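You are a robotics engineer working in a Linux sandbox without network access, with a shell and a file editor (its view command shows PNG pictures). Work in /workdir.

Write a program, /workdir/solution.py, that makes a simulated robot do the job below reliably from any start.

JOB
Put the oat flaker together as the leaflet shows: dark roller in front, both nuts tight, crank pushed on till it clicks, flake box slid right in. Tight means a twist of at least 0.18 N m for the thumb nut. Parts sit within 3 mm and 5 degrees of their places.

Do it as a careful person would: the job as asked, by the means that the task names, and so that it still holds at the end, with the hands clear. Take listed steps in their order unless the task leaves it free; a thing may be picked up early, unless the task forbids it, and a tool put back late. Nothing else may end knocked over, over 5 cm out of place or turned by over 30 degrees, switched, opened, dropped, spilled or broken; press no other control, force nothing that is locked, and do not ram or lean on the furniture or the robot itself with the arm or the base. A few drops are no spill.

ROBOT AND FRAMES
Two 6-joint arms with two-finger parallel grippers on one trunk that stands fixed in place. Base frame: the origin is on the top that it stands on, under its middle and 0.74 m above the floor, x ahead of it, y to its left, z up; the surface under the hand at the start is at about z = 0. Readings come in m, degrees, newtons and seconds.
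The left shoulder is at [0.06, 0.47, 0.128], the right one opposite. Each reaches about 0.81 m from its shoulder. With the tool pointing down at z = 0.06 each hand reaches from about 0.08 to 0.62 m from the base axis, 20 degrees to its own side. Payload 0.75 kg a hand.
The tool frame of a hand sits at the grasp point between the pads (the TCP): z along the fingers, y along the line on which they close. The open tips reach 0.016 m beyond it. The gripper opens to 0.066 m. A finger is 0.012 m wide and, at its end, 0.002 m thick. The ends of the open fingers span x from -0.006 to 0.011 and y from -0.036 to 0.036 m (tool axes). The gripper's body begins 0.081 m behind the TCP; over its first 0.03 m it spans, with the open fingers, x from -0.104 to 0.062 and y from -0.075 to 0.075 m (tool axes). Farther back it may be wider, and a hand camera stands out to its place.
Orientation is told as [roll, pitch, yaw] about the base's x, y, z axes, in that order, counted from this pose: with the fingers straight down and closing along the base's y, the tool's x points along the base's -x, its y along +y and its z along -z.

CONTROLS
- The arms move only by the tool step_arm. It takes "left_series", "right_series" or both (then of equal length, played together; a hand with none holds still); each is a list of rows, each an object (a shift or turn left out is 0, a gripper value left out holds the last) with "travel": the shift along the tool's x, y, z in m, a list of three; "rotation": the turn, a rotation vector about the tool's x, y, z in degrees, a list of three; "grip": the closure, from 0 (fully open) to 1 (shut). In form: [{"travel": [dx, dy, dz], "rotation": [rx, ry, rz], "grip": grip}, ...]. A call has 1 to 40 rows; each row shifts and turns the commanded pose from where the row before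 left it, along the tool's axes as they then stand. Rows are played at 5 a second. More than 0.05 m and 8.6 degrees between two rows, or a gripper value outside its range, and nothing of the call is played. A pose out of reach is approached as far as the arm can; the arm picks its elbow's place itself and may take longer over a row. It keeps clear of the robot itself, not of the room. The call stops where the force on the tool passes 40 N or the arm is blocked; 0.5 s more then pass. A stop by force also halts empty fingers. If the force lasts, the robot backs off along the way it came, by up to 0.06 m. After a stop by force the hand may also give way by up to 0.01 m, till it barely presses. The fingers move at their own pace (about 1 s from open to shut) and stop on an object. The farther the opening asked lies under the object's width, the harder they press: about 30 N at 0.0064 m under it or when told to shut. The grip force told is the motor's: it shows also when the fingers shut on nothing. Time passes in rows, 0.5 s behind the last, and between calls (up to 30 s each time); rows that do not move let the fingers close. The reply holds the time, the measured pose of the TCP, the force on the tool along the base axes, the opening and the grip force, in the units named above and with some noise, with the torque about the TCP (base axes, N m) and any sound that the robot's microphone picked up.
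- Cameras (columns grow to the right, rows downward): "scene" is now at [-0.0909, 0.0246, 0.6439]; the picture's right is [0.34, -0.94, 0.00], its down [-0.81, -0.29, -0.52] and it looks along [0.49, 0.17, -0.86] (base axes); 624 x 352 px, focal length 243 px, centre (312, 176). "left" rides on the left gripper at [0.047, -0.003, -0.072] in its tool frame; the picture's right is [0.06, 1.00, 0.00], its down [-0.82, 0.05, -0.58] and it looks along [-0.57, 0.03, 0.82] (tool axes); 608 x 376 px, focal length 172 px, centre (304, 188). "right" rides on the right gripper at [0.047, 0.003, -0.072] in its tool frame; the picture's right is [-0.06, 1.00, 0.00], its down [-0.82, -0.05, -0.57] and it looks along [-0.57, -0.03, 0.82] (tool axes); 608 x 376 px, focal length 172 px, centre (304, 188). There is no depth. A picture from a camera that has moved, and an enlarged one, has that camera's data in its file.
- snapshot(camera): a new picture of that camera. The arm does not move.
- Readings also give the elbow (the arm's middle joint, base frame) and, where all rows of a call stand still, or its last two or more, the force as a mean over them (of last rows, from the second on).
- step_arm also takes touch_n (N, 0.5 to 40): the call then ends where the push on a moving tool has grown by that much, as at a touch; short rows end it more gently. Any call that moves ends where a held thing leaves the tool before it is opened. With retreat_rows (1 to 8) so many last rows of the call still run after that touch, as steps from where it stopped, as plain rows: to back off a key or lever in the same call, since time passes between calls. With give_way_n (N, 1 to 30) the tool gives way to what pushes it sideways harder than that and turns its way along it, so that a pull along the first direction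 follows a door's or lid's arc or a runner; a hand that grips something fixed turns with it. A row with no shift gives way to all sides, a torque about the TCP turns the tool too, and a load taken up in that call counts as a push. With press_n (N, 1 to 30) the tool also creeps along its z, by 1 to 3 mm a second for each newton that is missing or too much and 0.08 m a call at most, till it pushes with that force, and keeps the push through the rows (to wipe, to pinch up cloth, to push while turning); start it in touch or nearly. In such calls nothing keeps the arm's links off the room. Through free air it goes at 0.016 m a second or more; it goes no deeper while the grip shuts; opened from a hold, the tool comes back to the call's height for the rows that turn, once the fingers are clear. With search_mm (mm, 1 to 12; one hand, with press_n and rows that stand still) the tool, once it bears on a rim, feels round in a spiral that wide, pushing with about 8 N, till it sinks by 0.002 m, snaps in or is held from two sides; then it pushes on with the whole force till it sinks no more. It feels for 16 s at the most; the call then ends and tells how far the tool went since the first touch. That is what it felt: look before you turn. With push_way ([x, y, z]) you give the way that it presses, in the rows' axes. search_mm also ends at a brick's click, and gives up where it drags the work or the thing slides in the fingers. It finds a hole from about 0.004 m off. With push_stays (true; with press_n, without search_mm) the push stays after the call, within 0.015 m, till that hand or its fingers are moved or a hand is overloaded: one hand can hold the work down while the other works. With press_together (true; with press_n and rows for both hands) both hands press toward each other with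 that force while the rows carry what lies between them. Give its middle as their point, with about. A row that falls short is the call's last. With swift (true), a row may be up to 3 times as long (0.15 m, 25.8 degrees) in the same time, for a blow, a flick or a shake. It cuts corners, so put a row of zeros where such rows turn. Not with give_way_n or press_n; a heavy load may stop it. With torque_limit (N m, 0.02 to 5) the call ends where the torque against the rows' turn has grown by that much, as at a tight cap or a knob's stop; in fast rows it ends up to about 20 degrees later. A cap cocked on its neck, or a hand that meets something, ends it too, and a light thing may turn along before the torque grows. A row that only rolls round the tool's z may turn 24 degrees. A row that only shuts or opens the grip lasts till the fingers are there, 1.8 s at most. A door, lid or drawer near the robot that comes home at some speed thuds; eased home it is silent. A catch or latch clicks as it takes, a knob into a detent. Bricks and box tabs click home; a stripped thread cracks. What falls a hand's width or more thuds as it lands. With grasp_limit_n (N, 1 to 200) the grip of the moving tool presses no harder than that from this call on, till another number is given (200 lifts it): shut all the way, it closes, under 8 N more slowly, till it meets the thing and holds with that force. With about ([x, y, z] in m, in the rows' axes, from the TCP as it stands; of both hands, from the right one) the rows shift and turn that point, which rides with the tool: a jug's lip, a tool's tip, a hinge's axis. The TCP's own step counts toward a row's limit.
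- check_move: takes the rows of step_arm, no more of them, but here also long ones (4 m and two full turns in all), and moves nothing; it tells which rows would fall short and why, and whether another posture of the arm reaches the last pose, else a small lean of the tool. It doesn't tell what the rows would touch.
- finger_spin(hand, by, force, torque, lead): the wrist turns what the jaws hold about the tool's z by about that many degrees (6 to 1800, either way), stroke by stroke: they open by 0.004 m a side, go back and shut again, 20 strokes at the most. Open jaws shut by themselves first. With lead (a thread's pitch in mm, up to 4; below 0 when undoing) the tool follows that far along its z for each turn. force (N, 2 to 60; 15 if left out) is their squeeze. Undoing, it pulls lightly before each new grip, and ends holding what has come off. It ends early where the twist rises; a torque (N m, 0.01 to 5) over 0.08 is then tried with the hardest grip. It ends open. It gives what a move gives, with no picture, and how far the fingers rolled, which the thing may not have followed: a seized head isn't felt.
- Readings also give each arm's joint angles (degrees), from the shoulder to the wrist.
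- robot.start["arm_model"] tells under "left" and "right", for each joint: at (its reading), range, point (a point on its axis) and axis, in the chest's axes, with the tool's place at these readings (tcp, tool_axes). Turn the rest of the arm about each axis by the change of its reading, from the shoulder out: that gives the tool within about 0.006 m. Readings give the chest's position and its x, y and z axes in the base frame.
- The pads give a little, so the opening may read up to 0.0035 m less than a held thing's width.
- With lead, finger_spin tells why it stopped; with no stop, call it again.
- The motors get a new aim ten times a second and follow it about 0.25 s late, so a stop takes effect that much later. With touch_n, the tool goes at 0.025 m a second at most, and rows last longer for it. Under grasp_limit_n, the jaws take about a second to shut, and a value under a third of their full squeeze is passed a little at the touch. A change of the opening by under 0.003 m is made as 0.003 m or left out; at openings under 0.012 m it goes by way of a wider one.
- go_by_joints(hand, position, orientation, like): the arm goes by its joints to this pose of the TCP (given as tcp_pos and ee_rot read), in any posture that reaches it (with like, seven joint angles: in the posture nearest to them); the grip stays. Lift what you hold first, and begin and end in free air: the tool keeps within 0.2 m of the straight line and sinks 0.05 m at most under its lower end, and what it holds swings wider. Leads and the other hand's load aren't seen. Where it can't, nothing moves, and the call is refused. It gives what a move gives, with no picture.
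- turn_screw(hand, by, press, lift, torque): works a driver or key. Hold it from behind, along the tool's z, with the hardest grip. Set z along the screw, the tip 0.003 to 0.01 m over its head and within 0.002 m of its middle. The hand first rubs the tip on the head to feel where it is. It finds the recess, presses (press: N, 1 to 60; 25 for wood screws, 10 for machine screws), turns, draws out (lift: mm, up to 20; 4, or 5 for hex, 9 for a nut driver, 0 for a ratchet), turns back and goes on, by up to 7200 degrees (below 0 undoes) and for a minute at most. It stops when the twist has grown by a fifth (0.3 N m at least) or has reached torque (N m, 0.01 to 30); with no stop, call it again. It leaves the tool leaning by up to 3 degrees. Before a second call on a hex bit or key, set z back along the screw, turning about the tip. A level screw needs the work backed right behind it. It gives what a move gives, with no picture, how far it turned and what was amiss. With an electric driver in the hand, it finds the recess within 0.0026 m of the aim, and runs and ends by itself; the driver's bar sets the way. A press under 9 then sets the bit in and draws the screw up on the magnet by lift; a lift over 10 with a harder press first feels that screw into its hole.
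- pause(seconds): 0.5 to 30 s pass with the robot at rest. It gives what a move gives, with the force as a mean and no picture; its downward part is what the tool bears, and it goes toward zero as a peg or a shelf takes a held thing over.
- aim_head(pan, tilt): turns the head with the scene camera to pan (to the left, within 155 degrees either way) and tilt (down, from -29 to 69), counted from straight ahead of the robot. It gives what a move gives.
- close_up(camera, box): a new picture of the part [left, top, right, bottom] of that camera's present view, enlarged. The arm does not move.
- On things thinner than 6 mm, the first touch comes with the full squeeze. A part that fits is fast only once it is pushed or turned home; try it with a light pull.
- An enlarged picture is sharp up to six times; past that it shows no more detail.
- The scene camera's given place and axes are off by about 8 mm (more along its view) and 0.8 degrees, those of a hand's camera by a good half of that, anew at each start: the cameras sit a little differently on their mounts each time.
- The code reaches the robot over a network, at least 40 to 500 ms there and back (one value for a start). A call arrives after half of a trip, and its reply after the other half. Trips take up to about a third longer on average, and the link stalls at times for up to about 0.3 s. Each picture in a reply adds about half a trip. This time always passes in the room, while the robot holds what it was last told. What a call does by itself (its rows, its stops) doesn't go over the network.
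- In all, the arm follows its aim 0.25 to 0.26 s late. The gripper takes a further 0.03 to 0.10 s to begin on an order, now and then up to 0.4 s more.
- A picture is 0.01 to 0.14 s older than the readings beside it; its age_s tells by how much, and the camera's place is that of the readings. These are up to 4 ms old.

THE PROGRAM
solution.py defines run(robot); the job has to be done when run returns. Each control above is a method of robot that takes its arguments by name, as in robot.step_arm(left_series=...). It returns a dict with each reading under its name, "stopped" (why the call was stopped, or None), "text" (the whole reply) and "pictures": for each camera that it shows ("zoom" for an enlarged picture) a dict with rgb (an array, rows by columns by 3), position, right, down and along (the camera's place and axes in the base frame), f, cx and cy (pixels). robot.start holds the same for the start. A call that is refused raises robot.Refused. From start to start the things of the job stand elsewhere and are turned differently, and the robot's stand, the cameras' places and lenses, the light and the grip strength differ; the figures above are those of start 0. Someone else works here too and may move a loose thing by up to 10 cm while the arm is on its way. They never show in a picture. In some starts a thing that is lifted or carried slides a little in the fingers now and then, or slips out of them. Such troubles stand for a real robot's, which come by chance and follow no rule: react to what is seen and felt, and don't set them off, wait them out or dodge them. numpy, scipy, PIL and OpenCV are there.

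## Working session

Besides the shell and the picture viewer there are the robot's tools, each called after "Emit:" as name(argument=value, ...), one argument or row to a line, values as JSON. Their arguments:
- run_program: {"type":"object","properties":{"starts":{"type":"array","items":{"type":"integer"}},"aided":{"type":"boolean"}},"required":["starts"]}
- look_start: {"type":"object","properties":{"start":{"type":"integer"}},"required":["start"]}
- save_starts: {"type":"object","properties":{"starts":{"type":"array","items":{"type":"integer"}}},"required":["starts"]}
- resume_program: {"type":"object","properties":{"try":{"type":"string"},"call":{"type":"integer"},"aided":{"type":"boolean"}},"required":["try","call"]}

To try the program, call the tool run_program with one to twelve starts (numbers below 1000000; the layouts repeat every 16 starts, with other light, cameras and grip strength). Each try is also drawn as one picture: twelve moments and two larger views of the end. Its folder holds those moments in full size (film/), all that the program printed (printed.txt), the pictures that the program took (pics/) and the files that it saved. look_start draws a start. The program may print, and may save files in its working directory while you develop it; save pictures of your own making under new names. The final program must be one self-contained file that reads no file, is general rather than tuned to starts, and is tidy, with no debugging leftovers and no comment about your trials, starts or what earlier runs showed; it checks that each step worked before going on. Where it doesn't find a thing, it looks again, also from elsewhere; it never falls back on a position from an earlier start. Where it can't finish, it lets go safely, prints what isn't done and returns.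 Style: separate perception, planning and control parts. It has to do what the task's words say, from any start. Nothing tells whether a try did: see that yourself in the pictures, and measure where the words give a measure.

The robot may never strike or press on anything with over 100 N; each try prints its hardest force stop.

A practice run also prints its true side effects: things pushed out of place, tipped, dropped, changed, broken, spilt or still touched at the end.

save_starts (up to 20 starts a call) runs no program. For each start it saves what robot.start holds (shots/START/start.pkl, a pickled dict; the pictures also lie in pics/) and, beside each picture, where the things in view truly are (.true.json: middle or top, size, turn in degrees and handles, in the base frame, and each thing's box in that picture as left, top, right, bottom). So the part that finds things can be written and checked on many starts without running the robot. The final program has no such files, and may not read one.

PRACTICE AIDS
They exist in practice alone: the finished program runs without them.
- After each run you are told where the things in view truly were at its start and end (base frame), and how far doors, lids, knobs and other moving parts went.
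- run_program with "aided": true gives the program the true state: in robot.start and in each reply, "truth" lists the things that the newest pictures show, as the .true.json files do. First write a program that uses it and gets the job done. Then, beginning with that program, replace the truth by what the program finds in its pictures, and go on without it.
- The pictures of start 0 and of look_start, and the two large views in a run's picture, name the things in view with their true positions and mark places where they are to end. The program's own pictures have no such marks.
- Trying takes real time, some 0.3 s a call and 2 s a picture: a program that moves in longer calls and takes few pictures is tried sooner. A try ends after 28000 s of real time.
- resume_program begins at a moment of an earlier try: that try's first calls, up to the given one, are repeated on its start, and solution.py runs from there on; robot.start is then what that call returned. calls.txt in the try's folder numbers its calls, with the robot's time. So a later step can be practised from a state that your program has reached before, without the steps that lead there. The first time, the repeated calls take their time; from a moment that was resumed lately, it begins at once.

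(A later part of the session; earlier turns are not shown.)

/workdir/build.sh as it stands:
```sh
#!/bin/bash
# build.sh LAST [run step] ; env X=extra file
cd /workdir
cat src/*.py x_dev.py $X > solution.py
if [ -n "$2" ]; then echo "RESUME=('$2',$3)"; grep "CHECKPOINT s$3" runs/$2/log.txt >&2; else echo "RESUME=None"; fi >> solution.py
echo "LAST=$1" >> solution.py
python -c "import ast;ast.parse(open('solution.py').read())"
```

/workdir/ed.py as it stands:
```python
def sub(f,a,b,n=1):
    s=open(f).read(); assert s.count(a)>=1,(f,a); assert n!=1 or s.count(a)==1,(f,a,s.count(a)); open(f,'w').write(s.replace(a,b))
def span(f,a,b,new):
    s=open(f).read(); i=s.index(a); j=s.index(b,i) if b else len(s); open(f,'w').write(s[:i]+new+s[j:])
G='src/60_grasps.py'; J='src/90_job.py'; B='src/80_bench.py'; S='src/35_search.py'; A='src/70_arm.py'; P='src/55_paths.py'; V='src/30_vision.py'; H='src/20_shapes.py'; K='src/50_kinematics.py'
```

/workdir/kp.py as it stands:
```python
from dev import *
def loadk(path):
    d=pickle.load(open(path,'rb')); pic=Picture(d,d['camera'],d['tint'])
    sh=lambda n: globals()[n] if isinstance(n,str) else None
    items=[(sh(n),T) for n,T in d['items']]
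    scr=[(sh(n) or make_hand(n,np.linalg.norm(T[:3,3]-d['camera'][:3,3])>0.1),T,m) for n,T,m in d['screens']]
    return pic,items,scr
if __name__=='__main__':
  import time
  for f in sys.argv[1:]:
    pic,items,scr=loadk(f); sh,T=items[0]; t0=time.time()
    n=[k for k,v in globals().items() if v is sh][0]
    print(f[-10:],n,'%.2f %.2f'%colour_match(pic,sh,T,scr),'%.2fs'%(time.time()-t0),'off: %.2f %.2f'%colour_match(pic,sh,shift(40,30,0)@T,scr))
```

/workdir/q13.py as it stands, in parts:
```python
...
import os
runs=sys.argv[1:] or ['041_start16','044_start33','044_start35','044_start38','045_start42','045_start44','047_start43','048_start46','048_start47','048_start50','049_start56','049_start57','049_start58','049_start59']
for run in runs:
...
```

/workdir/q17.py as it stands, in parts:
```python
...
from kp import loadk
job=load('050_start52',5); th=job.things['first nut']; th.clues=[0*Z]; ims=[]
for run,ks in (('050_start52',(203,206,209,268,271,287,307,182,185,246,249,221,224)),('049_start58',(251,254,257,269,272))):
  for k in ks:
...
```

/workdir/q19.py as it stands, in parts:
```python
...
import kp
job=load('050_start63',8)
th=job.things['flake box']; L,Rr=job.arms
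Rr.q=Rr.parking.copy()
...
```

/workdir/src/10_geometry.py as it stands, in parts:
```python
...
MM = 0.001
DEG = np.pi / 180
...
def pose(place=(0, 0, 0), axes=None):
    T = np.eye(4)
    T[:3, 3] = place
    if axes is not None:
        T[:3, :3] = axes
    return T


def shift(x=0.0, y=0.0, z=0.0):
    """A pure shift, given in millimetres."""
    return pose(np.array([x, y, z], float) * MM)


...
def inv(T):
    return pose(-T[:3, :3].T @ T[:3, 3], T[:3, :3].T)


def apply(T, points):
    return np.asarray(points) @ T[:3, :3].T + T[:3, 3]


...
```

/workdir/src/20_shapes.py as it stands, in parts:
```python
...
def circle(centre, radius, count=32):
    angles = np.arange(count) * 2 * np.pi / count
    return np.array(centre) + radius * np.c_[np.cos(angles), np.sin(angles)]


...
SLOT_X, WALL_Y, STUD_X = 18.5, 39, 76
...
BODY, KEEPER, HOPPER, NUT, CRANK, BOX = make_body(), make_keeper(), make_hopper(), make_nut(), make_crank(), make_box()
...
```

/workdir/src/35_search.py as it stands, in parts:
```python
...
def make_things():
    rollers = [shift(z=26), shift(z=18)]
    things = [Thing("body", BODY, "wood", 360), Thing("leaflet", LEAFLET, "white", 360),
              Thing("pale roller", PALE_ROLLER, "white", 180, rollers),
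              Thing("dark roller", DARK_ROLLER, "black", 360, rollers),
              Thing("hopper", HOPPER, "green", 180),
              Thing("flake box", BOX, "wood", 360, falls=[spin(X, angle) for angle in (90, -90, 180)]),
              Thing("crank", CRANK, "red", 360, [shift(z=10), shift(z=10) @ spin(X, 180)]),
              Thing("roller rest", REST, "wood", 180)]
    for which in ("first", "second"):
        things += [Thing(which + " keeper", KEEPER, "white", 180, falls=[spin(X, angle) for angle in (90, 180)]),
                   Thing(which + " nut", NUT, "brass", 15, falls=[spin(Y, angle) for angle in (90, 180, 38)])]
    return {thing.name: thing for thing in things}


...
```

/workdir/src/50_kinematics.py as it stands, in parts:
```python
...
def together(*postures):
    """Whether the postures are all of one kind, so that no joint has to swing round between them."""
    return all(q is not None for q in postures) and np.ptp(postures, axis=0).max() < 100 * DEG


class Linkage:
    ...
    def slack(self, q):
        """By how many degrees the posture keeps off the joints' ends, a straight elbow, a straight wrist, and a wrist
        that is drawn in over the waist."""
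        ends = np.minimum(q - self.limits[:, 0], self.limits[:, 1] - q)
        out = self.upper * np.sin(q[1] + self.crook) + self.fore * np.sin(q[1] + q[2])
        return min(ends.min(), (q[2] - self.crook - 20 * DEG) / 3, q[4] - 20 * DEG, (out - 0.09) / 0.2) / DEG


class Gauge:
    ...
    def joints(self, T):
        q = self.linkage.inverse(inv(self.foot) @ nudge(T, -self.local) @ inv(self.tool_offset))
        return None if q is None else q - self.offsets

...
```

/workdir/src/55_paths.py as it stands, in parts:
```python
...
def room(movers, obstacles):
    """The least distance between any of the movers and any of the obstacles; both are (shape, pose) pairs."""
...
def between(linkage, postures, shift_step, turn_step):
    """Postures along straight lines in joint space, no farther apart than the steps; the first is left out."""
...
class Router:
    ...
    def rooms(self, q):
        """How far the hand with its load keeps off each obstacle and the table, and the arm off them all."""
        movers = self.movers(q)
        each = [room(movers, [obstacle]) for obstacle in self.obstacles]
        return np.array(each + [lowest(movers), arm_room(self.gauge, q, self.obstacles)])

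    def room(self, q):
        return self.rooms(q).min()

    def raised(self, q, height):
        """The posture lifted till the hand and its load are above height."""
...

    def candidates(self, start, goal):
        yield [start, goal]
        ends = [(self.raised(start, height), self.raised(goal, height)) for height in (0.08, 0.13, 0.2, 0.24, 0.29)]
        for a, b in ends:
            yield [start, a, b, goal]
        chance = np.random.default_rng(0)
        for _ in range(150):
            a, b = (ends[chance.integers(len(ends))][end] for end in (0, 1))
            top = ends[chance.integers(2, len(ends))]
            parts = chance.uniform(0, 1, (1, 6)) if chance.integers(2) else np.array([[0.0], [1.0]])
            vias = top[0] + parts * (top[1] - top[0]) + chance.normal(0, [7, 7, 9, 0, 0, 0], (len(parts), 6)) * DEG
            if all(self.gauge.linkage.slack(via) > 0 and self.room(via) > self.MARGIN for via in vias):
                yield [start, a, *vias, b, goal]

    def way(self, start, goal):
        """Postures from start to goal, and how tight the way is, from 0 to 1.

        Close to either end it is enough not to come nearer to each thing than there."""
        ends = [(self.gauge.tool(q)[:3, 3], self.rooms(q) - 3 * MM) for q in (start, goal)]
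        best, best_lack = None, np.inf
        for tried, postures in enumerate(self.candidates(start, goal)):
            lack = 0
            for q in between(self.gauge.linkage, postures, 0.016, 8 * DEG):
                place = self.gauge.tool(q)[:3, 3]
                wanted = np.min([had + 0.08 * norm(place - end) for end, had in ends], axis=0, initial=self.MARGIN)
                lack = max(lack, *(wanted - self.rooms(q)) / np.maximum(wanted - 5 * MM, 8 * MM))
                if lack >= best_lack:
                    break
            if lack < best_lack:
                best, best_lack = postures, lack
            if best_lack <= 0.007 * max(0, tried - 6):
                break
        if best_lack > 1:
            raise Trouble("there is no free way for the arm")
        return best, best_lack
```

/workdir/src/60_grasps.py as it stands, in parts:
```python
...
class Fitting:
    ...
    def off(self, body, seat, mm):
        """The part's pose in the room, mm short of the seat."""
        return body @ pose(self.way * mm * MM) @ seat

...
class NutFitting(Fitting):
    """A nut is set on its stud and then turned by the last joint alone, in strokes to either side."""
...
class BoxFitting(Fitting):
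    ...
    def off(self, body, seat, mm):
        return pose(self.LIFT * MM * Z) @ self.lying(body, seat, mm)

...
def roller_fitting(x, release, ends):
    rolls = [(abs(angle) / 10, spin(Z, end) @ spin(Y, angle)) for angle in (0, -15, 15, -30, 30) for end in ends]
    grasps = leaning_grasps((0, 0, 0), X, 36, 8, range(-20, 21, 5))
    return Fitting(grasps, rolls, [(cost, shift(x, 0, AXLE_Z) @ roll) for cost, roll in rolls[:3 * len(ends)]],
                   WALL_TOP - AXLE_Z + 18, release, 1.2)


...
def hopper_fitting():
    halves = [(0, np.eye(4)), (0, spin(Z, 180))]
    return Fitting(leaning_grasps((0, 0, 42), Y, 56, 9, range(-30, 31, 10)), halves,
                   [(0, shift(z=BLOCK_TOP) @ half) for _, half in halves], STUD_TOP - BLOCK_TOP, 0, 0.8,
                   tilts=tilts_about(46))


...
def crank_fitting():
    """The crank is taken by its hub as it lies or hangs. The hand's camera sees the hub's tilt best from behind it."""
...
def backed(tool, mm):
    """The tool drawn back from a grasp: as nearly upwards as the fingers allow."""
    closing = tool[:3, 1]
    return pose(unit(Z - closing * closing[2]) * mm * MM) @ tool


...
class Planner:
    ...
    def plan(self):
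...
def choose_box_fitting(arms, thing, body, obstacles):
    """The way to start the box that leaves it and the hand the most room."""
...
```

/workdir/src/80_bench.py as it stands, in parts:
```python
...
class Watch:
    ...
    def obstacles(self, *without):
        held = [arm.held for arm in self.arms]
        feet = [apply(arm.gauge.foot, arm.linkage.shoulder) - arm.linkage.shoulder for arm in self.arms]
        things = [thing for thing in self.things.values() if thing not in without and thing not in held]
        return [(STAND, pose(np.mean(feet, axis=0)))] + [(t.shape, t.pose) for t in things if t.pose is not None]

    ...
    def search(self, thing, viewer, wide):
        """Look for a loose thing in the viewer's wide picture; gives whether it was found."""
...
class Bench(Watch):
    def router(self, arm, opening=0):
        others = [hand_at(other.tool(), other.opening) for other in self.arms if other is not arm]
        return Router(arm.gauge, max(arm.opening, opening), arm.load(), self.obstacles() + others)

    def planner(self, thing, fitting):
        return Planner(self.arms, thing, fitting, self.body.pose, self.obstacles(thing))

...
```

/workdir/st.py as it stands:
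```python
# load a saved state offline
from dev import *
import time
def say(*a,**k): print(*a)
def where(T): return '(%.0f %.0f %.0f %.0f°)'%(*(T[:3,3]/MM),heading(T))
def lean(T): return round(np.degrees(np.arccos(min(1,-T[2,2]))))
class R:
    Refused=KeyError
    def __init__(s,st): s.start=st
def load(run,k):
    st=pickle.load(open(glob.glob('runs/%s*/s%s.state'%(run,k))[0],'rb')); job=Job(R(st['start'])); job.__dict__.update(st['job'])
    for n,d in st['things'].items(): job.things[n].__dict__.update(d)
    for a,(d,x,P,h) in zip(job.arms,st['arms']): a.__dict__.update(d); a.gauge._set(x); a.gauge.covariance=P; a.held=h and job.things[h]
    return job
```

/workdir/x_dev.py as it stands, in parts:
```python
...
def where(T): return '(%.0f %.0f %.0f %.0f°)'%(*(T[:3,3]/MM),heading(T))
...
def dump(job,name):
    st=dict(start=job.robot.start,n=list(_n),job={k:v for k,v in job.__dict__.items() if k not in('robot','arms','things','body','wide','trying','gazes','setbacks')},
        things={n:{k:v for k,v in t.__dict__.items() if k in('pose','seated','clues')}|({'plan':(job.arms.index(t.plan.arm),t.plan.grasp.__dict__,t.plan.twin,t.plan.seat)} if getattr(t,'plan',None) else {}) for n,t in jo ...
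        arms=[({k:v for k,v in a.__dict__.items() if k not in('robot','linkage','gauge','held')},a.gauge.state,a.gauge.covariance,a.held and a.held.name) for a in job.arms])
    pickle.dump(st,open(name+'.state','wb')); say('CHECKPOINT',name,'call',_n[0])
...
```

```bash
cd /workdir && cp -r src tmp/src_bak7 && cat > q20.py <<'EOF'
from st import *
import sys
res=[]
for run in ('050_start63','050_start72','050_start75','050_start60','050_start61','050_start49','050_start73','049_start57','049_start58','049_start59'):
  for k,name,mk in ((0,'dark roller',lambda j:roller_fitting(-SLOT_X,8,(0,))),(4,'hopper',lambda j:hopper_fitting()),(5,'first nut',lambda j:NutFitting(-STUD_X)),(7,'crank',lambda j:crank_fitting()),(8,'flake box',lambda j:choose_box_fitting(j.arms,j.things['flake box'],j.body.pose,j.obstacles(j.things['flake box'])))):
    f='tmp/rc_%s_%d.pkl'%(run,k)
    job=load(run,k); th=job.things[name]
    if th.pose is None: continue
    try: ai,q0,q1,q2,hold,w,wide=pickle.load(open(f,'rb'))
    except FileNotFoundError:
        fit=mk(job); plan=job.planner(th,fit).plan(); arm=plan.arm; ai=job.arms.index(arm)
        tool=th.pose@plan.twin@plan.tilt@plan.grasp.tool; hold=inv(plan.grasp.tool); w=plan.grasp.width; wide=plan.grasp.wide
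        q0=arm.gauge.joints(backed(tool,55)); q1=arm.gauge.joints(pose(.045*Z)@tool)
        q2=arm.gauge.joints((fit.off(job.body.pose,plan.seat,fit.entry+fit.runway+2) if plan.spot is None else pose(.035*Z)@plan.spot)@plan.grasp.tool)
        pickle.dump((ai,q0,q1,q2,hold,w,wide),open(f,'wb'))
    arm=job.arms[ai]; oth=job.arms[1-ai]; out=[]
    def go(a,s,g,op=0):
        t0=time.time()
        try: ps,t=job.router(a,op).way(s,g); n=len(between(a.linkage,ps,0.035-0.025*t,7.5*DEG))
        except Trouble: t=9;n=0
        out.append('%.2f/%d/%.0fs'%(t,n,time.time()-t0)); res.append((t,n,time.time()-t0))
    go(oth,oth.q,oth.parking); oth.q=oth.parking
    go(arm,arm.q,q0,wide)
    arm.held,arm.hold,arm.opening=th,hold,w
    go(arm,q1,q2)
    print(run[-7:],name[:6],*out,flush=True)
r=np.array(res); print(r.mean(0),(r[:,0]>0.2).sum(),(r[:,0]>0.5).sum())
EOF
timeout 570 python q20.py > tmp/r_old.txt; tail -52 tmp/r_old.txt
```

```text
start63 dark r 0.00/1/0s 0.00/8/0s 0.00/13/0s
start63 hopper 0.00/14/0s 0.00/14/0s 0.00/20/0s
start63 first  0.00/12/0s 0.00/10/0s 0.00/23/0s
start63 crank 0.00/12/0s 0.00/15/0s 0.00/11/0s
start63 flake  0.00/29/0s 0.00/7/0s 0.41/46/7s
start72 dark r 0.00/1/0s 0.00/21/0s 0.00/14/0s
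start72 hopper 0.00/17/0s 0.00/13/0s 0.00/27/1s
start72 first  0.00/14/0s 0.00/11/0s 0.00/17/0s
start72 crank 0.00/14/0s 0.00/14/0s 0.00/9/0s
start72 flake  0.00/28/0s 0.00/12/0s 0.50/55/10s
start75 dark r 0.00/1/0s 0.00/12/0s 0.00/15/0s
start75 hopper 0.00/19/0s 0.00/21/0s 0.00/41/0s
start75 first  0.00/1/0s 0.00/31/0s 0.00/32/0s
start75 crank 0.00/1/0s 0.00/31/0s 0.00/7/0s
start75 flake  0.00/28/0s 0.00/8/0s 0.00/30/1s
start60 dark r 0.00/1/0s 0.00/18/0s 0.00/17/0s
start60 hopper 0.00/16/0s 0.00/17/0s 0.00/36/1s
start60 first  0.00/16/0s 0.00/13/0s 0.00/39/1s
start60 crank 0.00/18/0s 0.00/18/0s 0.00/11/0s
start60 flake  0.00/29/0s 0.00/8/0s 0.62/59/9s
start61 dark r 0.00/1/0s 0.00/9/0s 0.00/14/0s
start61 hopper 0.00/16/0s 0.00/27/0s 0.00/23/0s
start61 first  0.00/15/0s 0.00/11/0s 0.00/11/0s
start61 crank 0.00/19/0s 0.00/12/0s 0.00/6/0s
start61 flake  0.00/29/0s 0.00/30/0s 0.37/67/8s
start49 dark r 0.00/1/0s 0.00/10/0s 0.00/15/0s
start49 hopper 0.00/15/0s 0.00/12/0s 0.00/16/0s
start49 first  0.00/12/0s 0.00/11/0s 0.00/6/0s
start49 crank 0.00/21/0s 0.00/21/0s 0.00/17/0s
start49 flake  0.00/29/0s 0.00/31/0s 0.17/63/8s
start73 dark r 0.00/1/0s 0.00/23/0s 0.00/9/0s
start73 hopper 0.00/1/0s 0.00/29/0s 0.00/30/0s
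start73 first  0.00/1/0s 0.00/12/0s 0.00/38/1s
start73 crank 0.00/1/0s 0.00/18/0s 0.00/10/0s
start73 flake  0.00/26/0s 0.00/8/0s 0.62/52/9s
start57 dark r 0.00/1/0s 0.00/12/0s 0.00/16/0s
start57 hopper 0.00/1/0s 0.00/29/0s 0.00/30/0s
start57 first  0.00/1/0s 0.00/12/0s 0.00/39/1s
start57 crank 0.00/1/0s 0.00/34/0s 0.00/10/0s
start57 flake  0.00/26/0s 0.00/8/0s 0.66/55/8s
start58 dark r 0.00/1/0s 0.00/11/0s 0.00/10/0s
start58 hopper 0.00/1/0s 0.00/13/0s 0.00/21/0s
start58 first  0.00/1/0s 0.00/15/0s 0.00/39/1s
start58 crank 0.00/1/0s 0.00/37/0s 0.00/17/0s
start58 flake  0.00/27/0s 0.00/30/0s 0.43/57/8s
start59 dark r 0.00/1/0s 0.00/12/0s 0.00/15/0s
start59 hopper 0.00/19/0s 0.00/21/0s 0.00/41/0s
start59 first  0.00/1/0s 0.00/31/0s 0.00/32/0s
start59 crank 0.00/1/0s 0.00/31/0s 0.00/7/0s
```

```bash
cd /workdir && python - <<'EOF'
from ed import *
span(P,'    def candidates(self, start, goal):','    def way(self, start, goal):','''    def eased(self, q):
        """The posture moved a little to the side that has the most room."""
        tool, linkage = self.gauge.tool(q), self.gauge.linkage
        beside = [self.gauge.joints(shift(*offset) @ tool) for offset in circle((0, 0), 12, 8)]
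        return max([q] + [near for near in beside if together(q, near) and linkage.slack(near) > 0], key=self.room)

    def climbs(self, q):
        """Ways straight up from the posture, ever higher."""
        rungs = [self.raised(q, height) for height in (0.08, 0.13, 0.2, 0.24, 0.29)]
        return [[q] + [rung for rung in rungs[:count + 1] if rung is not q] for count in range(len(rungs))]

    def candidates(self, start, goal):
        yield [start, goal]
        ups, downs = self.climbs(start), [climb[::-1] for climb in self.climbs(goal)]
        for up, down in zip(ups, downs):
            yield up + down
        ups += [[start] + climb for climb in self.climbs(self.eased(start))]
        chance = np.random.default_rng(0)
        for _ in range(200):
            up, down = (ways[chance.integers(len(ways))] for ways in (ups, downs))
            level = chance.integers(2, len(downs))
            a, b = ups[level][-1], downs[level][0]
            parts = chance.uniform(0, 1, (1, 6)) if chance.integers(2) else np.array([[0.0], [1.0]])
            vias = a + parts * (b - a) + chance.normal(0, [7, 7, 9, 0, 0, 0], (len(parts), 6)) * DEG
            if all(self.gauge.linkage.slack(via) > 0 and self.room(via) > self.MARGIN for via in vias):
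                yield up + list(vias) + down

''')
EOF
timeout 500 python q20.py > tmp/r_new.txt; grep -E "flake|^\[" tmp/r_new.txt; grep -v flake tmp/r_new.txt | grep -vE "^\S+ \S+( r| )? *0.00\S+ 0.00\S+ 0.00\S+$"; timeout 70 python q19.py | grep -v "^[0-9]* ("
```

```text
start63 flake  0.00/29/0s 0.00/7/0s 0.50/58/10s
start72 flake  0.00/28/0s 0.00/12/0s 0.50/66/10s
start75 flake  0.00/28/0s 0.00/8/0s 0.00/36/1s
start60 flake  0.00/29/0s 0.00/8/0s 0.62/59/9s
start61 flake  0.00/29/0s 0.00/30/0s 0.37/64/9s
start49 flake  0.00/29/0s 0.00/31/0s 0.17/62/9s
start73 flake  0.00/26/0s 0.00/8/0s 0.67/57/11s
start57 flake  0.00/26/0s 0.00/8/0s 0.66/56/11s
start58 flake  0.00/27/0s 0.00/30/0s 0.36/71/10s
start59 flake  0.00/28/0s 0.00/8/0s 0.00/36/1s
[ 0.0256 19.1333  0.6461] 7 4
[ 0.0256 19.1333  0.6461] 7 4
k609b left (172 138 38 17°) (444 413 17 0°)
there is no free way for the arm
2 9 4.6s
k647b left (156 167 38 28°) (444 413 17 0°)
8 0.6301276505519728 3.6s
k665b left (155 163 37 28°) (444 413 17 0°)
8 0.5930955209391396 3.4s
```

```bash
cd /workdir && cat >> q19.py <<'EOF'
    e=r.eased(arm.q); print('eased',(arm.gauge.tool(e)[:3,3]-arm.tool()[:3,3])/MM)
    for q in [e]+r.climbs(e)[-1]:
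        T=arm.gauge.tool(q)@arm.hold; ro=r.rooms(q); k=np.argsort(ro)[:3]
        print('   ',where(pose(apply(T,BOX.middle),T[:3,:3])),[(names[j],round(ro[j]/MM)) for j in k])
EOF
timeout 100 python q19.py
```

```text
k609b left (172 138 38 17°) (444 413 17 0°)
there is no free way for the arm
2 9 4.8s
0 (94 91 77 17°) [ 95.  10. 103. -21.  71. 117.] [('body', -5), ('stand', 15), ('hopper', 37)]
1 (95 84 95 17°) [ 95.  10. 100. -21.  75. 115.] [('body', -8), ('stand', 11), ('hopper', 21)]
2 (96 77 112 17°) [ 95.  10.  96. -21.  78. 114.] [('body', -10), ('hopper', 2), ('first nut', 8)]
3 (97 72 130 17°) [ 95.  10.  93. -21.  81. 113.] [('body', -13), ('hopper', -6), ('first nut', -2)]
4 (98 68 149 17°) [ 95.  10.  89. -21.  85. 112.] [('body', -12), ('hopper', -9), ('first nut', -3)]
5 (98 66 167 17°) [ 95.  11.  85. -21.  88. 110.] [('hopper', -10), ('body', -6), ('first nut', -5)]
6 (98 64 185 17°) [ 95.  11.  82. -21.  91. 109.] [('first nut', -6), ('body', 4), ('hopper', 8)]
7 (99 63 203 17°) [ 95.  11.  78. -22.  95. 108.] [('first nut', 11), ('body', 15), ('stand', 18)]
8 (99 64 221 17°) [ 95.  11.  74. -22.  98. 107.] [('hopper', 20), ('stand', 22), ('first nut', 28)]
eased [-12.   0.  -0.]
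    (82 91 77 17°) [('body', 6), ('stand', 15), ('arm', 37)]
    (82 91 77 17°) [('body', 6), ('stand', 15), ('arm', 37)]
    (82 91 114 17°) [('body', 3), ('hopper', 6), ('first nut', 12)]
    (82 91 164 17°) [('body', 3), ('hopper', 3), ('first nut', 4)]
    (82 91 234 17°) [('stand', 25), ('hopper', 30), ('first nut', 39)]
    (82 91 274 17°) [('stand', 30), ('hopper', 49), ('leaflet', 50)]
    (82 91 324 17°) [('stand', 33), ('body', 50), ('leaflet', 50)]
k647b left (156 167 38 28°) (444 413 17 0°)
8 0.6301276505519728 3.7s
0 (87 106 77 28°) [ 95.   9. 105. -19.  74. 127.] [('body', 0), ('stand', 16), ('hopper', 37)]
1 (75 106 77 28°) [ 97.   9. 104. -18.  75. 128.] [('body', 9), ('stand', 15), ('hopper', 37)]
2 (75 106 95 28°) [ 97.   8. 102. -18.  78. 127.] [('body', 9), ('stand', 14), ('hopper', 20)]
3 (75 106 114 28°) [ 97.   7. 100. -18.  81. 126.] [('body', 9), ('hopper', 13), ('first nut', 21)]
4 (75 105 130 28°) [ 97.   6.  98. -18.  84. 125.] [('body', 9), ('hopper', 12), ('first nut', 15)]
5 (75 105 147 28°) [ 97.   6.  95. -18.  87. 125.] [('body', 9), ('hopper', 11), ('first nut', 14)]
6 (75 106 164 28°) [ 97.   5.  93. -18.  90. 124.] [('body', 9), ('hopper', 10), ('first nut', 14)]
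7 (68 109 180 26°) [ 98.   4.  91. -18.  92. 123.] [('body', 15), ('hopper', 15), ('first nut', 16)]
8 (61 113 197 25°) [100.   2.  90. -18.  94. 122.] [('hopper', 20), ('body', 24), ('first nut', 31)]
eased [-12.   0.  -0.]
    (75 106 77 28°) [('body', 9), ('stand', 15), ('hopper', 37)]
    (75 106 77 28°) [('body', 9), ('stand', 15), ('hopper', 37)]
    (75 106 114 28°) [('body', 9), ('hopper', 13), ('first nut', 21)]
    (75 106 164 28°) [('body', 9), ('hopper', 10), ('first nut', 14)]
    (75 106 234 28°) [('stand', 28), ('hopper', 32), ('first nut', 39)]
    (75 106 274 28°) [('stand', 31), ('hopper', 48), ('leaflet', 50)]
    (75 106 324 28°) [('stand', 39), ('body', 50), ('leaflet', 50)]
k665b left (155 163 37 28°) (444 413 17 0°)
8 0.5930955209391396 3.4s
0 (86 102 77 28°) [ 95.  10. 104. -18.  74. 127.] [('body', 1), ('stand', 13), ('hopper', 37)]
1 (74 102 77 28°) [ 97.  10. 103. -18.  75. 128.] [('body', 11), ('stand', 12), ('arm', 36)]
2 (74 102 95 28°) [ 97.   9. 101. -18.  78. 127.] [('body', 11), ('stand', 11), ('hopper', 20)]
3 (74 102 114 28°) [ 97.   8.  99. -18.  81. 126.] [('body', 11), ('hopper', 14), ('stand', 19)]
4 (75 102 130 28°) [ 97.   7.  97. -18.  84. 125.] [('body', 9), ('hopper', 13), ('first nut', 14)]
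5 (75 102 147 28°) [ 97.   6.  94. -18.  87. 125.] [('body', 11), ('hopper', 12), ('first nut', 14)]
6 (74 102 164 28°) [ 97.   6.  92. -18.  90. 124.] [('hopper', 10), ('body', 11), ('first nut', 12)]
7 (67 105 180 26°) [ 98.   4.  91. -18.  92. 123.] [('first nut', 14), ('body', 15), ('hopper', 16)]
8 (60 109 197 25°) [100.   3.  89. -18.  94. 122.] [('hopper', 20), ('body', 24), ('stand', 28)]
eased [-12.   0.  -0.]
    (74 102 77 28°) [('body', 11), ('stand', 12), ('arm', 36)]
    (74 102 77 28°) [('body', 11), ('stand', 12), ('arm', 36)]
    (74 102 114 28°) [('body', 11), ('hopper', 14), ('stand', 19)]
    (74 102 164 28°) [('hopper', 10), ('body', 11), ('first nut', 12)]
    (74 102 234 28°) [('stand', 25), ('hopper', 31), ('first nut', 39)]
    (74 102 274 28°) [('stand', 30), ('hopper', 48), ('leaflet', 50)]
    (74 102 324 28°) [('stand', 36), ('body', 50), ('leaflet', 50)]
```

```bash
cd /workdir && python - <<'EOF'
from ed import *
sub(P,'''        beside = [self.gauge.joints(shift(*offset) @ tool) for offset in circle((0, 0), 12, 8)]
''','''        beside = [self.gauge.joints(shift(*offset) @ tool) for mm in (10, 22) for offset in circle((0, 0), mm, 8)]
''')
EOF
timeout 100 python q19.py | grep -E "^k|^[0-9]+ [0-9]|eased|no free"; ./build.sh 9
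```

```text
k609b left (172 138 38 17°) (444 413 17 0°)
8 0.5383458964253525 3.3s
eased [-22.   0.  -0.]
k647b left (156 167 38 28°) (444 413 17 0°)
13 0.22003754758183955 2.0s
eased [-22.  -0.   0.]
k665b left (155 163 37 28°) (444 413 17 0°)
12 0.4013320967438739 2.4s
eased [-15.5563  15.5563  -0.    ]
```

Emit:
run_program(
  starts=[68,79,64,65,66,67,69,70],
)

```text
start 68: the program ran to its end; ended at 1400 s after 606 calls; force stops 0; side effects: none; picture: runs/053_start68/film.png
truly, at the start (base frame, m): dark drive roller middle [0.196, 0.213, 0.026], turned 149.0 degrees; pale roller middle [0.266, 0.181, 0.026], turned 149.0 degrees; bearing keeper middle [0.436, 0.141, 0.024], turned 146.0 degrees; bearing keeper middle [0.441, 0.252, 0.024], turned -124.0 degrees; hopper middle [0.483, -0.176, 0.028], turned 34.0 degrees; flake box middle [0.245, 0.432, 0.022], turned 158.0 degrees; thumb nut middle [0.221, -0.276, 0.007], turned -100.0 degrees; thumb nut middle [0.327, -0.26, 0.007], turned 83.0 degrees; crank middle [0.272, -0.161, 0.01], turned -22.0 degrees; roller rest middle [0.232, 0.201, 0.006], turned -121.0 degrees
truly, at the end (base frame, m): dark drive roller middle [0.301, -0.006, 0.098], turned 0.0 degrees; hopper middle [0.32, 0.0, 0.18], turned -90.0 degrees; flake box middle [0.293, -0.002, 0.03], turned -90.0 degrees; thumb nut middle [0.244, 0.0, 0.164], turned 52.0 degrees; thumb nut middle [0.396, 0.0, 0.164], turned -3.0 degrees; crank middle [0.304, -0.092, 0.067], turned 0.0 degrees; roller rest middle [0.232, 0.201, 0.006], turned -121.0 degrees; lid middle [0.67, -0.53, 0.167], turned -90.0 degrees

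start 79: the program ran to its end; ended at 1406 s after 670 calls; force stops 0; side effects: none; picture: runs/053_start79/film.png
truly, at the start (base frame, m): dark drive roller middle [0.268, 0.265, 0.026], turned -179.0 degrees; pale roller middle [0.344, 0.275, 0.026], turned -179.0 degrees; bearing keeper middle [0.114, 0.129, 0.024], turned 134.0 degrees; bearing keeper middle [0.442, 0.196, 0.024], turned 15.0 degrees; hopper middle [0.383, -0.101, 0.028], turned -22.0 degrees; flake box middle [0.314, 0.458, 0.022], turned 12.0 degrees; thumb nut middle [0.191, -0.199, 0.007], turned 179.0 degrees; thumb nut middle [0.237, -0.203, 0.007], turned -104.0 degrees; crank middle [0.217, -0.056, 0.01], turned -32.0 degrees; roller rest middle [0.305, 0.274, 0.006], turned -89.0 degrees; leaflet middle [0.593, 0.406, 0.133], turned -93.0 degrees
truly, at the end (base frame, m): bearing keeper middle [0.27, 0.06, 0.128], turned -91.0 degrees; hopper middle [0.27, 0.101, 0.18], turned -90.0 degrees; flake box middle [0.243, 0.099, 0.03], turned -90.0 degrees; thumb nut middle [0.194, 0.1, 0.164], turned 161.0 degrees; thumb nut middle [0.346, 0.1, 0.164], turned 114.0 degrees; crank middle [0.251, 0.008, 0.067], turned 179.0 degrees; roller rest middle [0.306, 0.274, 0.006], turned -89.0 degrees; lid middle [0.62, -0.43, 0.167], turned -90.0 degrees; leaflet middle [0.593, 0.406, 0.133], turned -93.0 degrees; glass storage jar middle [0.62, -0.43, 0.082], turned -90.0 degrees

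start 64: the program ran to its end; ended at 1152 s after 604 calls; force stops 0; side effects: none; picture: runs/053_start64/film.png
truly, at the start (base frame, m): dark drive roller middle [0.129, 0.199, 0.026], turned -151.0 degrees; pale roller middle [0.191, 0.244, 0.026], turned -151.0 degrees; bearing keeper middle [0.374, 0.262, 0.024], turned -14.0 degrees; bearing keeper middle [0.051, 0.247, 0.024], turned 177.0 degrees; hopper middle [0.507, 0.002, 0.028], turned -10.0 degrees; flake box middle [0.323, 0.443, 0.022], turned 22.0 degrees; thumb nut middle [0.375, -0.207, 0.007], turned -119.0 degrees; thumb nut middle [0.32, -0.099, 0.007], turned -139.0 degrees; crank middle [0.214, -0.056, 0.01], turned -37.0 degrees; roller rest middle [0.157, 0.225, 0.006], turned -61.0 degrees
truly, at the end (base frame, m): hopper middle [0.32, 0.101, 0.18], turned 90.0 degrees; flake box middle [0.293, 0.1, 0.03], turned -90.0 degrees; thumb nut middle [0.396, 0.1, 0.164], turned 54.0 degrees; thumb nut middle [0.244, 0.1, 0.164], turned -6.0 degrees; crank middle [0.3, 0.008, 0.067], turned 180.0 degrees; roller rest middle [0.157, 0.225, 0.006], turned -61.0 degrees; lid middle [0.67, -0.43, 0.167], turned -90.0 degrees; leaflet middle [0.652, 0.377, 0.133], turned -86.0 degrees

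start 65: the program ran to its end; ended at 1165 s after 617 calls; force stops 0; side effects: none; picture: runs/053_start65/film.png
truly, at the start (base frame, m): dark drive roller middle [0.162, 0.228, 0.026], turned -158.0 degrees; pale roller middle [0.229, 0.265, 0.026], turned -158.0 degrees; bearing keeper middle [0.503, 0.252, 0.024], turned 120.0 degrees; bearing keeper middle [0.514, 0.159, 0.024], turned -126.0 degrees; hopper middle [0.442, -0.169, 0.028], turned -171.0 degrees; flake box middle [0.298, 0.465, 0.022], turned -121.0 degrees; thumb nut middle [0.321, -0.08, 0.007], turned -58.0 degrees; thumb nut middle [0.241, -0.164, 0.007], turned 146.0 degrees; crank middle [0.157, 0.036, 0.01], turned 13.0 degrees; roller rest middle [0.193, 0.25, 0.006], turned -68.0 degrees
truly, at the end (base frame, m): hopper middle [0.369, 0.1, 0.18], turned -90.0 degrees; flake box middle [0.343, 0.098, 0.03], turned -90.0 degrees; thumb nut middle [0.446, 0.1, 0.164], turned -151.0 degrees; thumb nut middle [0.294, 0.1, 0.164], turned -59.0 degrees; crank middle [0.352, 0.008, 0.067], turned 178.0 degrees; roller rest middle [0.193, 0.25, 0.006], turned -68.0 degrees

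start 66: the program ran to its end; ended at 1363 s after 757 calls; force stops 0; side effects: none; picture: runs/053_start66/film.png
truly, at the start (base frame, m): dark drive roller middle [0.307, 0.231, 0.026], turned -172.0 degrees; pale roller middle [0.381, 0.251, 0.026], turned -172.0 degrees; bearing keeper middle [0.106, 0.106, 0.024], turned 170.0 degrees; bearing keeper middle [0.463, 0.029, 0.024], turned 119.0 degrees; hopper middle [0.489, -0.099, 0.028], turned 58.0 degrees; flake box middle [0.356, 0.482, 0.022], turned -13.0 degrees; thumb nut middle [0.142, -0.188, 0.007], turned -61.0 degrees; thumb nut middle [0.339, -0.154, 0.007], turned 14.0 degrees; crank middle [0.231, -0.079, 0.01], turned -31.0 degrees; roller rest middle [0.342, 0.245, 0.006], turned -82.0 degrees; leaflet middle [0.579, 0.313, 0.133], turned -88.0 degrees
truly, at the end (base frame, m): hopper middle [0.319, 0.1, 0.18], turned 90.0 degrees; flake box middle [0.293, 0.099, 0.03], turned -90.0 degrees; thumb nut middle [0.396, 0.1, 0.164], turned 175.0 degrees; thumb nut middle [0.244, 0.1, 0.164], turned -113.0 degrees; crank middle [0.301, 0.008, 0.067], turned 180.0 degrees; roller rest middle [0.342, 0.245, 0.006], turned -82.0 degrees; leaflet middle [0.579, 0.313, 0.133], turned -88.0 degrees; lid middle [0.67, -0.43, 0.167], turned -90.0 degrees

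start 67: the program ran to its end; ended at 1504 s after 675 calls; force stops 0; side effects: none; picture: runs/053_start67/film.png
truly, at the start (base frame, m): dark drive roller middle [0.181, 0.108, 0.026], turned 176.0 degrees; pale roller middle [0.258, 0.11, 0.026], turned 176.0 degrees; bearing keeper middle [0.275, 0.267, 0.024], turned 50.0 degrees; bearing keeper middle [0.372, 0.256, 0.024], turned -21.0 degrees; hopper middle [0.423, -0.245, 0.028], turned 110.0 degrees; flake box middle [0.14, 0.29, 0.022], turned -55.0 degrees; thumb nut middle [0.192, -0.28, 0.007], turned -64.0 degrees; thumb nut middle [0.274, -0.342, 0.007], turned -51.0 degrees; crank middle [0.102, -0.183, 0.01], turned 16.0 degrees; roller rest middle [0.218, 0.113, 0.006], turned -94.0 degrees; leaflet middle [0.528, 0.095, 0.133], turned -94.0 degrees
truly, at the end (base frame, m): hopper middle [0.269, -0.05, 0.18], turned 90.0 degrees; flake box middle [0.243, -0.048, 0.03], turned -90.0 degrees; thumb nut middle [0.194, -0.05, 0.164], turned 104.0 degrees; thumb nut middle [0.346, -0.05, 0.164], turned 146.0 degrees; crank middle [0.251, -0.142, 0.067], turned 179.0 degrees; lid middle [0.62, -0.58, 0.167], turned -90.0 degrees; roller rest middle [0.218, 0.113, 0.006], turned -94.0 degrees; glass storage jar middle [0.62, -0.58, 0.082], turned -90.0 degrees

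start 69: the program ran to its end; ended at 1041 s after 576 calls; force stops 0; side effects: none; picture: runs/053_start69/film.png
truly, at the start (base frame, m): dark drive roller middle [0.121, 0.246, 0.026], turned -180.0 degrees; pale roller middle [0.197, 0.255, 0.026], turned -180.0 degrees; bearing keeper middle [0.488, 0.135, 0.024], turned -11.0 degrees; bearing keeper middle [0.378, 0.361, 0.024], turned 119.0 degrees; hopper middle [0.526, -0.071, 0.028], turned -28.0 degrees; flake box middle [0.318, 0.47, 0.022], turned 73.0 degrees; thumb nut middle [0.201, -0.105, 0.007], turned 31.0 degrees; thumb nut middle [0.361, -0.091, 0.007], turned -132.0 degrees; crank middle [0.117, 0.025, 0.01], turned 23.0 degrees; roller rest middle [0.158, 0.255, 0.006], turned -90.0 degrees; leaflet middle [0.649, 0.36, 0.133], turned -90.0 degrees
truly, at the end (base frame, m): bearing keeper middle [0.32, 0.06, 0.128], turned 88.0 degrees; hopper middle [0.321, 0.1, 0.18], turned -90.0 degrees; flake box middle [0.293, 0.099, 0.03], turned -90.0 degrees; thumb nut middle [0.244, 0.1, 0.164], turned 115.0 degrees; thumb nut middle [0.396, 0.1, 0.164], turned 17.0 degrees; crank middle [0.302, 0.008, 0.067], turned 1.0 degrees; roller rest middle [0.158, 0.255, 0.006], turned -90.0 degrees; lid middle [0.67, -0.43, 0.167], turned -90.0 degrees; leaflet middle [0.649, 0.36, 0.133], turned -90.0 degrees

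start 70: the program ran to its end; ended at 1545 s after 828 calls; force stops 0; side effects: none; picture: runs/053_start70/film.png
truly, at the start (base frame, m): dark drive roller middle [0.381, 0.199, 0.026], turned -152.0 degrees; pale roller middle [0.444, 0.243, 0.026], turned -152.0 degrees; bearing keeper middle [0.196, 0.161, 0.024], turned 101.0 degrees; bearing keeper middle [0.558, 0.122, 0.024], turned 33.0 degrees; hopper middle [0.553, -0.073, 0.028], turned 130.0 degrees; flake box middle [0.305, 0.494, 0.022], turned 180.0 degrees; thumb nut middle [0.318, -0.208, 0.007], turned -104.0 degrees; thumb nut middle [0.27, -0.201, 0.007], turned -110.0 degrees; crank middle [0.147, -0.007, 0.01], turned 8.0 degrees; roller rest middle [0.409, 0.224, 0.006], turned -62.0 degrees; leaflet middle [0.61, 0.422, 0.133], turned -88.0 degrees
truly, at the end (base frame, m): dark drive roller middle [0.352, 0.043, 0.098], turned 180.0 degrees; hopper middle [0.371, 0.05, 0.18], turned -90.0 degrees; flake box middle [0.343, 0.048, 0.03], turned -90.0 degrees; thumb nut middle [0.446, 0.05, 0.164], turned 128.0 degrees; thumb nut middle [0.294, 0.05, 0.164], turned 35.0 degrees; crank middle [0.353, -0.042, 0.067], turned 1.0 degrees; roller rest middle [0.409, 0.224, 0.006], turned -62.0 degrees; leaflet middle [0.61, 0.422, 0.133], turned -88.0 degrees
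```

```bash
cd /workdir; for s in 68 79 64 65 66 67 69 70; do echo == $s; grep -E "TROUBLE|!!|STOP|Traceback|regain|gone|reclaim| way " runs/053_start$s/log.txt | cut -c1-150; done
```

```text
== 68
235 504   regain [ -0.7  -1.9   3.9 |-0.23  0.06  0.00]
385 792   regain [  2.0  -0.8   3.5 |-0.29  0.54  0.27]
400 832   regain [  0.1  -0.0  -5.4 |-0.08  0.30  0.14]
404 843   regain [  2.0  -0.4   4.3 | 0.40 -0.11 -0.10]
518 1137    !! step_arm stopped in row 2 (right hand): the force on the tool changed by as much as was asked; the commanded pose now lies on the row's
536 1176    !! step_arm heard: snap
549 1237    way 7 tight 0.64
== 79
586 1195    !! step_arm stopped in row 2 (right hand): the force on the tool changed by as much as was asked; the commanded pose now lies on the row's
605 1235    !! step_arm heard: snap
620 1285    way 6 tight 0.53
== 64
543 1018    !! step_arm stopped in row 2 (right hand): the force on the tool changed by as much as was asked; the commanded pose now lies on the row's
558 1048    !! step_arm heard: snap
587 1120    !! step_arm stopped in row 5 (left hand): the force on the tool changed by as much as was asked; the commanded pose now lies on the row's 
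587 1120    STOP stopped in row 5 (left hand): the force on the tool changed by as much as was asked; the commanded pose now lies on the row's line, a
== 65
436 716   regain [ -0.7   0.9  -5.9 | 1.06  0.53 -0.35]
550 1020    !! step_arm stopped in row 2 (right hand): the force on the tool changed by as much as was asked; the commanded pose now lies on the row's
568 1052    !! step_arm heard: snap
== 66
235 375    !! step_arm heard: thud / stopped in row 6 (left hand): the held thing left the tool; the commanded pose is now the measured one
235 375    STOP stopped in row 6 (left hand): the held thing left the tool; the commanded pose is now the measured one
235 375 TROUBLE Mishap('the first nut slipped out of the fingers')
236 375 gone flake box
306 528   regain [  3.8  -3.5  -2.1 |-0.50 -1.10  0.00]
440 760    !! step_arm stopped in row 4 (right hand): the held thing left the tool; the commanded pose is now the measured one
440 760    STOP stopped in row 4 (right hand): the held thing left the tool; the commanded pose is now the measured one
440 760 TROUBLE Mishap('the second nut slipped out of the fingers')
672 1180    !! step_arm stopped in row 2 (right hand): the force on the tool changed by as much as was asked; the commanded pose now lies on the row's
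691 1216    !! step_arm heard: snap
705 1254    !! step_arm stopped in row 4 (left hand): the held thing left the tool; the commanded pose is now the measured one
705 1254    STOP stopped in row 4 (left hand): the held thing left the tool; the commanded pose is now the measured one
705 1254 TROUBLE Mishap('the flake box slipped out of the fingers')
== 67
410 832    !! step_arm heard: thud / stopped in row 8 (right hand): the held thing left the tool; the commanded pose is now the measured one
410 832    STOP stopped in row 8 (right hand): the held thing left the tool; the commanded pose is now the measured one
410 832 TROUBLE Mishap('the second nut slipped out of the fingers')
589 1243    !! step_arm stopped in row 2 (right hand): the force on the tool changed by as much as was asked; the commanded pose now lies on the row's
602 1269    !! step_arm heard: snap
617 1333    way 9 tight 0.63
== 69
444 784   regain [  3.7  -4.0  -0.3 |-1.09 -0.93  0.00]
466 827 TROUBLE Mishap('the crank is no longer where it was')
507 897    !! step_arm stopped in row 2 (right hand): the force on the tool changed by as much as was asked; the commanded pose now lies on the row's 
524 928    !! step_arm heard: snap
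== 70
399 676   regain [  0.6   1.3   3.8 | 0.31  0.11 -0.10]
403 683   regain [  0.6  -0.0  -6.5 | 0.10  0.01 -0.02]
407 691   regain [  0.5   1.6   4.8 |-0.22 -0.55  0.31]
513 1006   regain [  0.3  -0.3  -5.1 |-0.20 -0.19  0.12]
626 1186   regain [  1.8   2.3  -5.1 | 0.71 -0.27  0.04]
761 1387    !! step_arm stopped in row 2 (right hand): the force on the tool changed by as much as was asked; the commanded pose now lies on the row's
779 1420    !! step_arm heard: snap
792 1463    way 8 tight 0.37
```

```bash
cd /workdir && for s in 68 79 64 65 66 67 69 70; do echo == $s; python - <<EOF
import re
L=open('runs/053_start$s/log.txt').read().split('\n')
out=[];pk=None;last=None
for l in L:
    m=re.search(r'firm (\S+) w (\S+) part (\S+) peak (\S+)',l)
    if m: last=m.groups()
    m=re.search(r'opened (\S+)',l)
    if m: out.append('%s/%s/%s(%s)'%(last[3],last[0],m.group(1),last[2]))
    m=re.search(r' nut \[.* h (\S+)',l)
    if m: h=m.group(1)
    if re.search('CHECKPOINT s[67] ',l): print('  h',h,len(out),' '.join(out[-5:])); out=[]
EOF
done
```

```text
== 68
  h -0.27 6 0.03/0.06/0.02(0.95) 0.03/0.01/-0.00(0.95) 0.03/0.07/0.04(0.95) 0.02/0.03/-0.01(0.96) 0.32/0.37/0.02(0.90)
  h 0.32 1 0.40/0.47/0.04(0.18)
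== 79
  h -0.18 5 0.04/0.06/0.03(0.96) 0.02/0.05/0.03(0.96) 0.03/0.03/0.01(0.96) 0.03/0.05/0.04(0.96) 0.28/0.33/0.03(0.91)
  h 0.38 2 0.17/0.22/0.01(0.94) 0.33/0.38/0.04(-0.16)
== 64
  h 0.02 1 0.40/0.45/0.01(0.46)
  h -0.24 6 0.00/0.02/0.02(0.97) 0.02/0.04/0.04(0.96) 0.04/0.06/0.02(0.96) 0.02/0.03/0.01(0.96) 0.31/0.36/0.02(0.90)
== 65
  h -0.17 4 0.00/0.03/-0.03(0.97) 0.05/0.07/0.05(0.96) 0.27/0.32/0.00(0.90) 0.36/0.41/0.03(-0.45)
  h 0.37 1 0.27/0.38/0.04(0.84)
== 66
  h 0.04 6 0.02/0.03/-0.01(0.95) 0.03/0.07/0.02(0.96) 0.02/0.02/-0.01(0.95) 0.17/0.22/-0.05(0.91) 0.30/0.35/0.02(0.29)
  h 0.28 6 0.02/0.04/0.00(0.97) 0.01/0.02/0.03(0.96) 0.03/0.04/-0.00(0.95) 0.02/0.02/0.01(0.96) 0.34/0.39/0.02(0.29)
== 67
  h -0.25 4 0.01/0.07/-0.01(0.96) 0.04/0.06/0.04(0.96) 0.02/0.07/-0.03(0.96) 0.33/0.39/-0.00(0.29)
  h -0.11 3 0.02/0.04/0.03(0.97) 0.09/0.15/0.02(0.94) 0.32/0.37/-0.01(0.00)
== 69
  h 0.23 1 0.34/0.38/0.03(-0.45)
  h 0.15 1 0.32/0.37/-0.01(-0.59)
== 70
  h 0.32 1 0.34/0.39/-0.03(0.16)
  h 0.33 20 0.19/0.22/0.04(0.93) 0.19/0.19/-0.01(0.93) 0.21/0.16/-0.01(0.93) 0.20/0.16/0.01(0.96) 0.24/0.21/-0.01(0.94)
```

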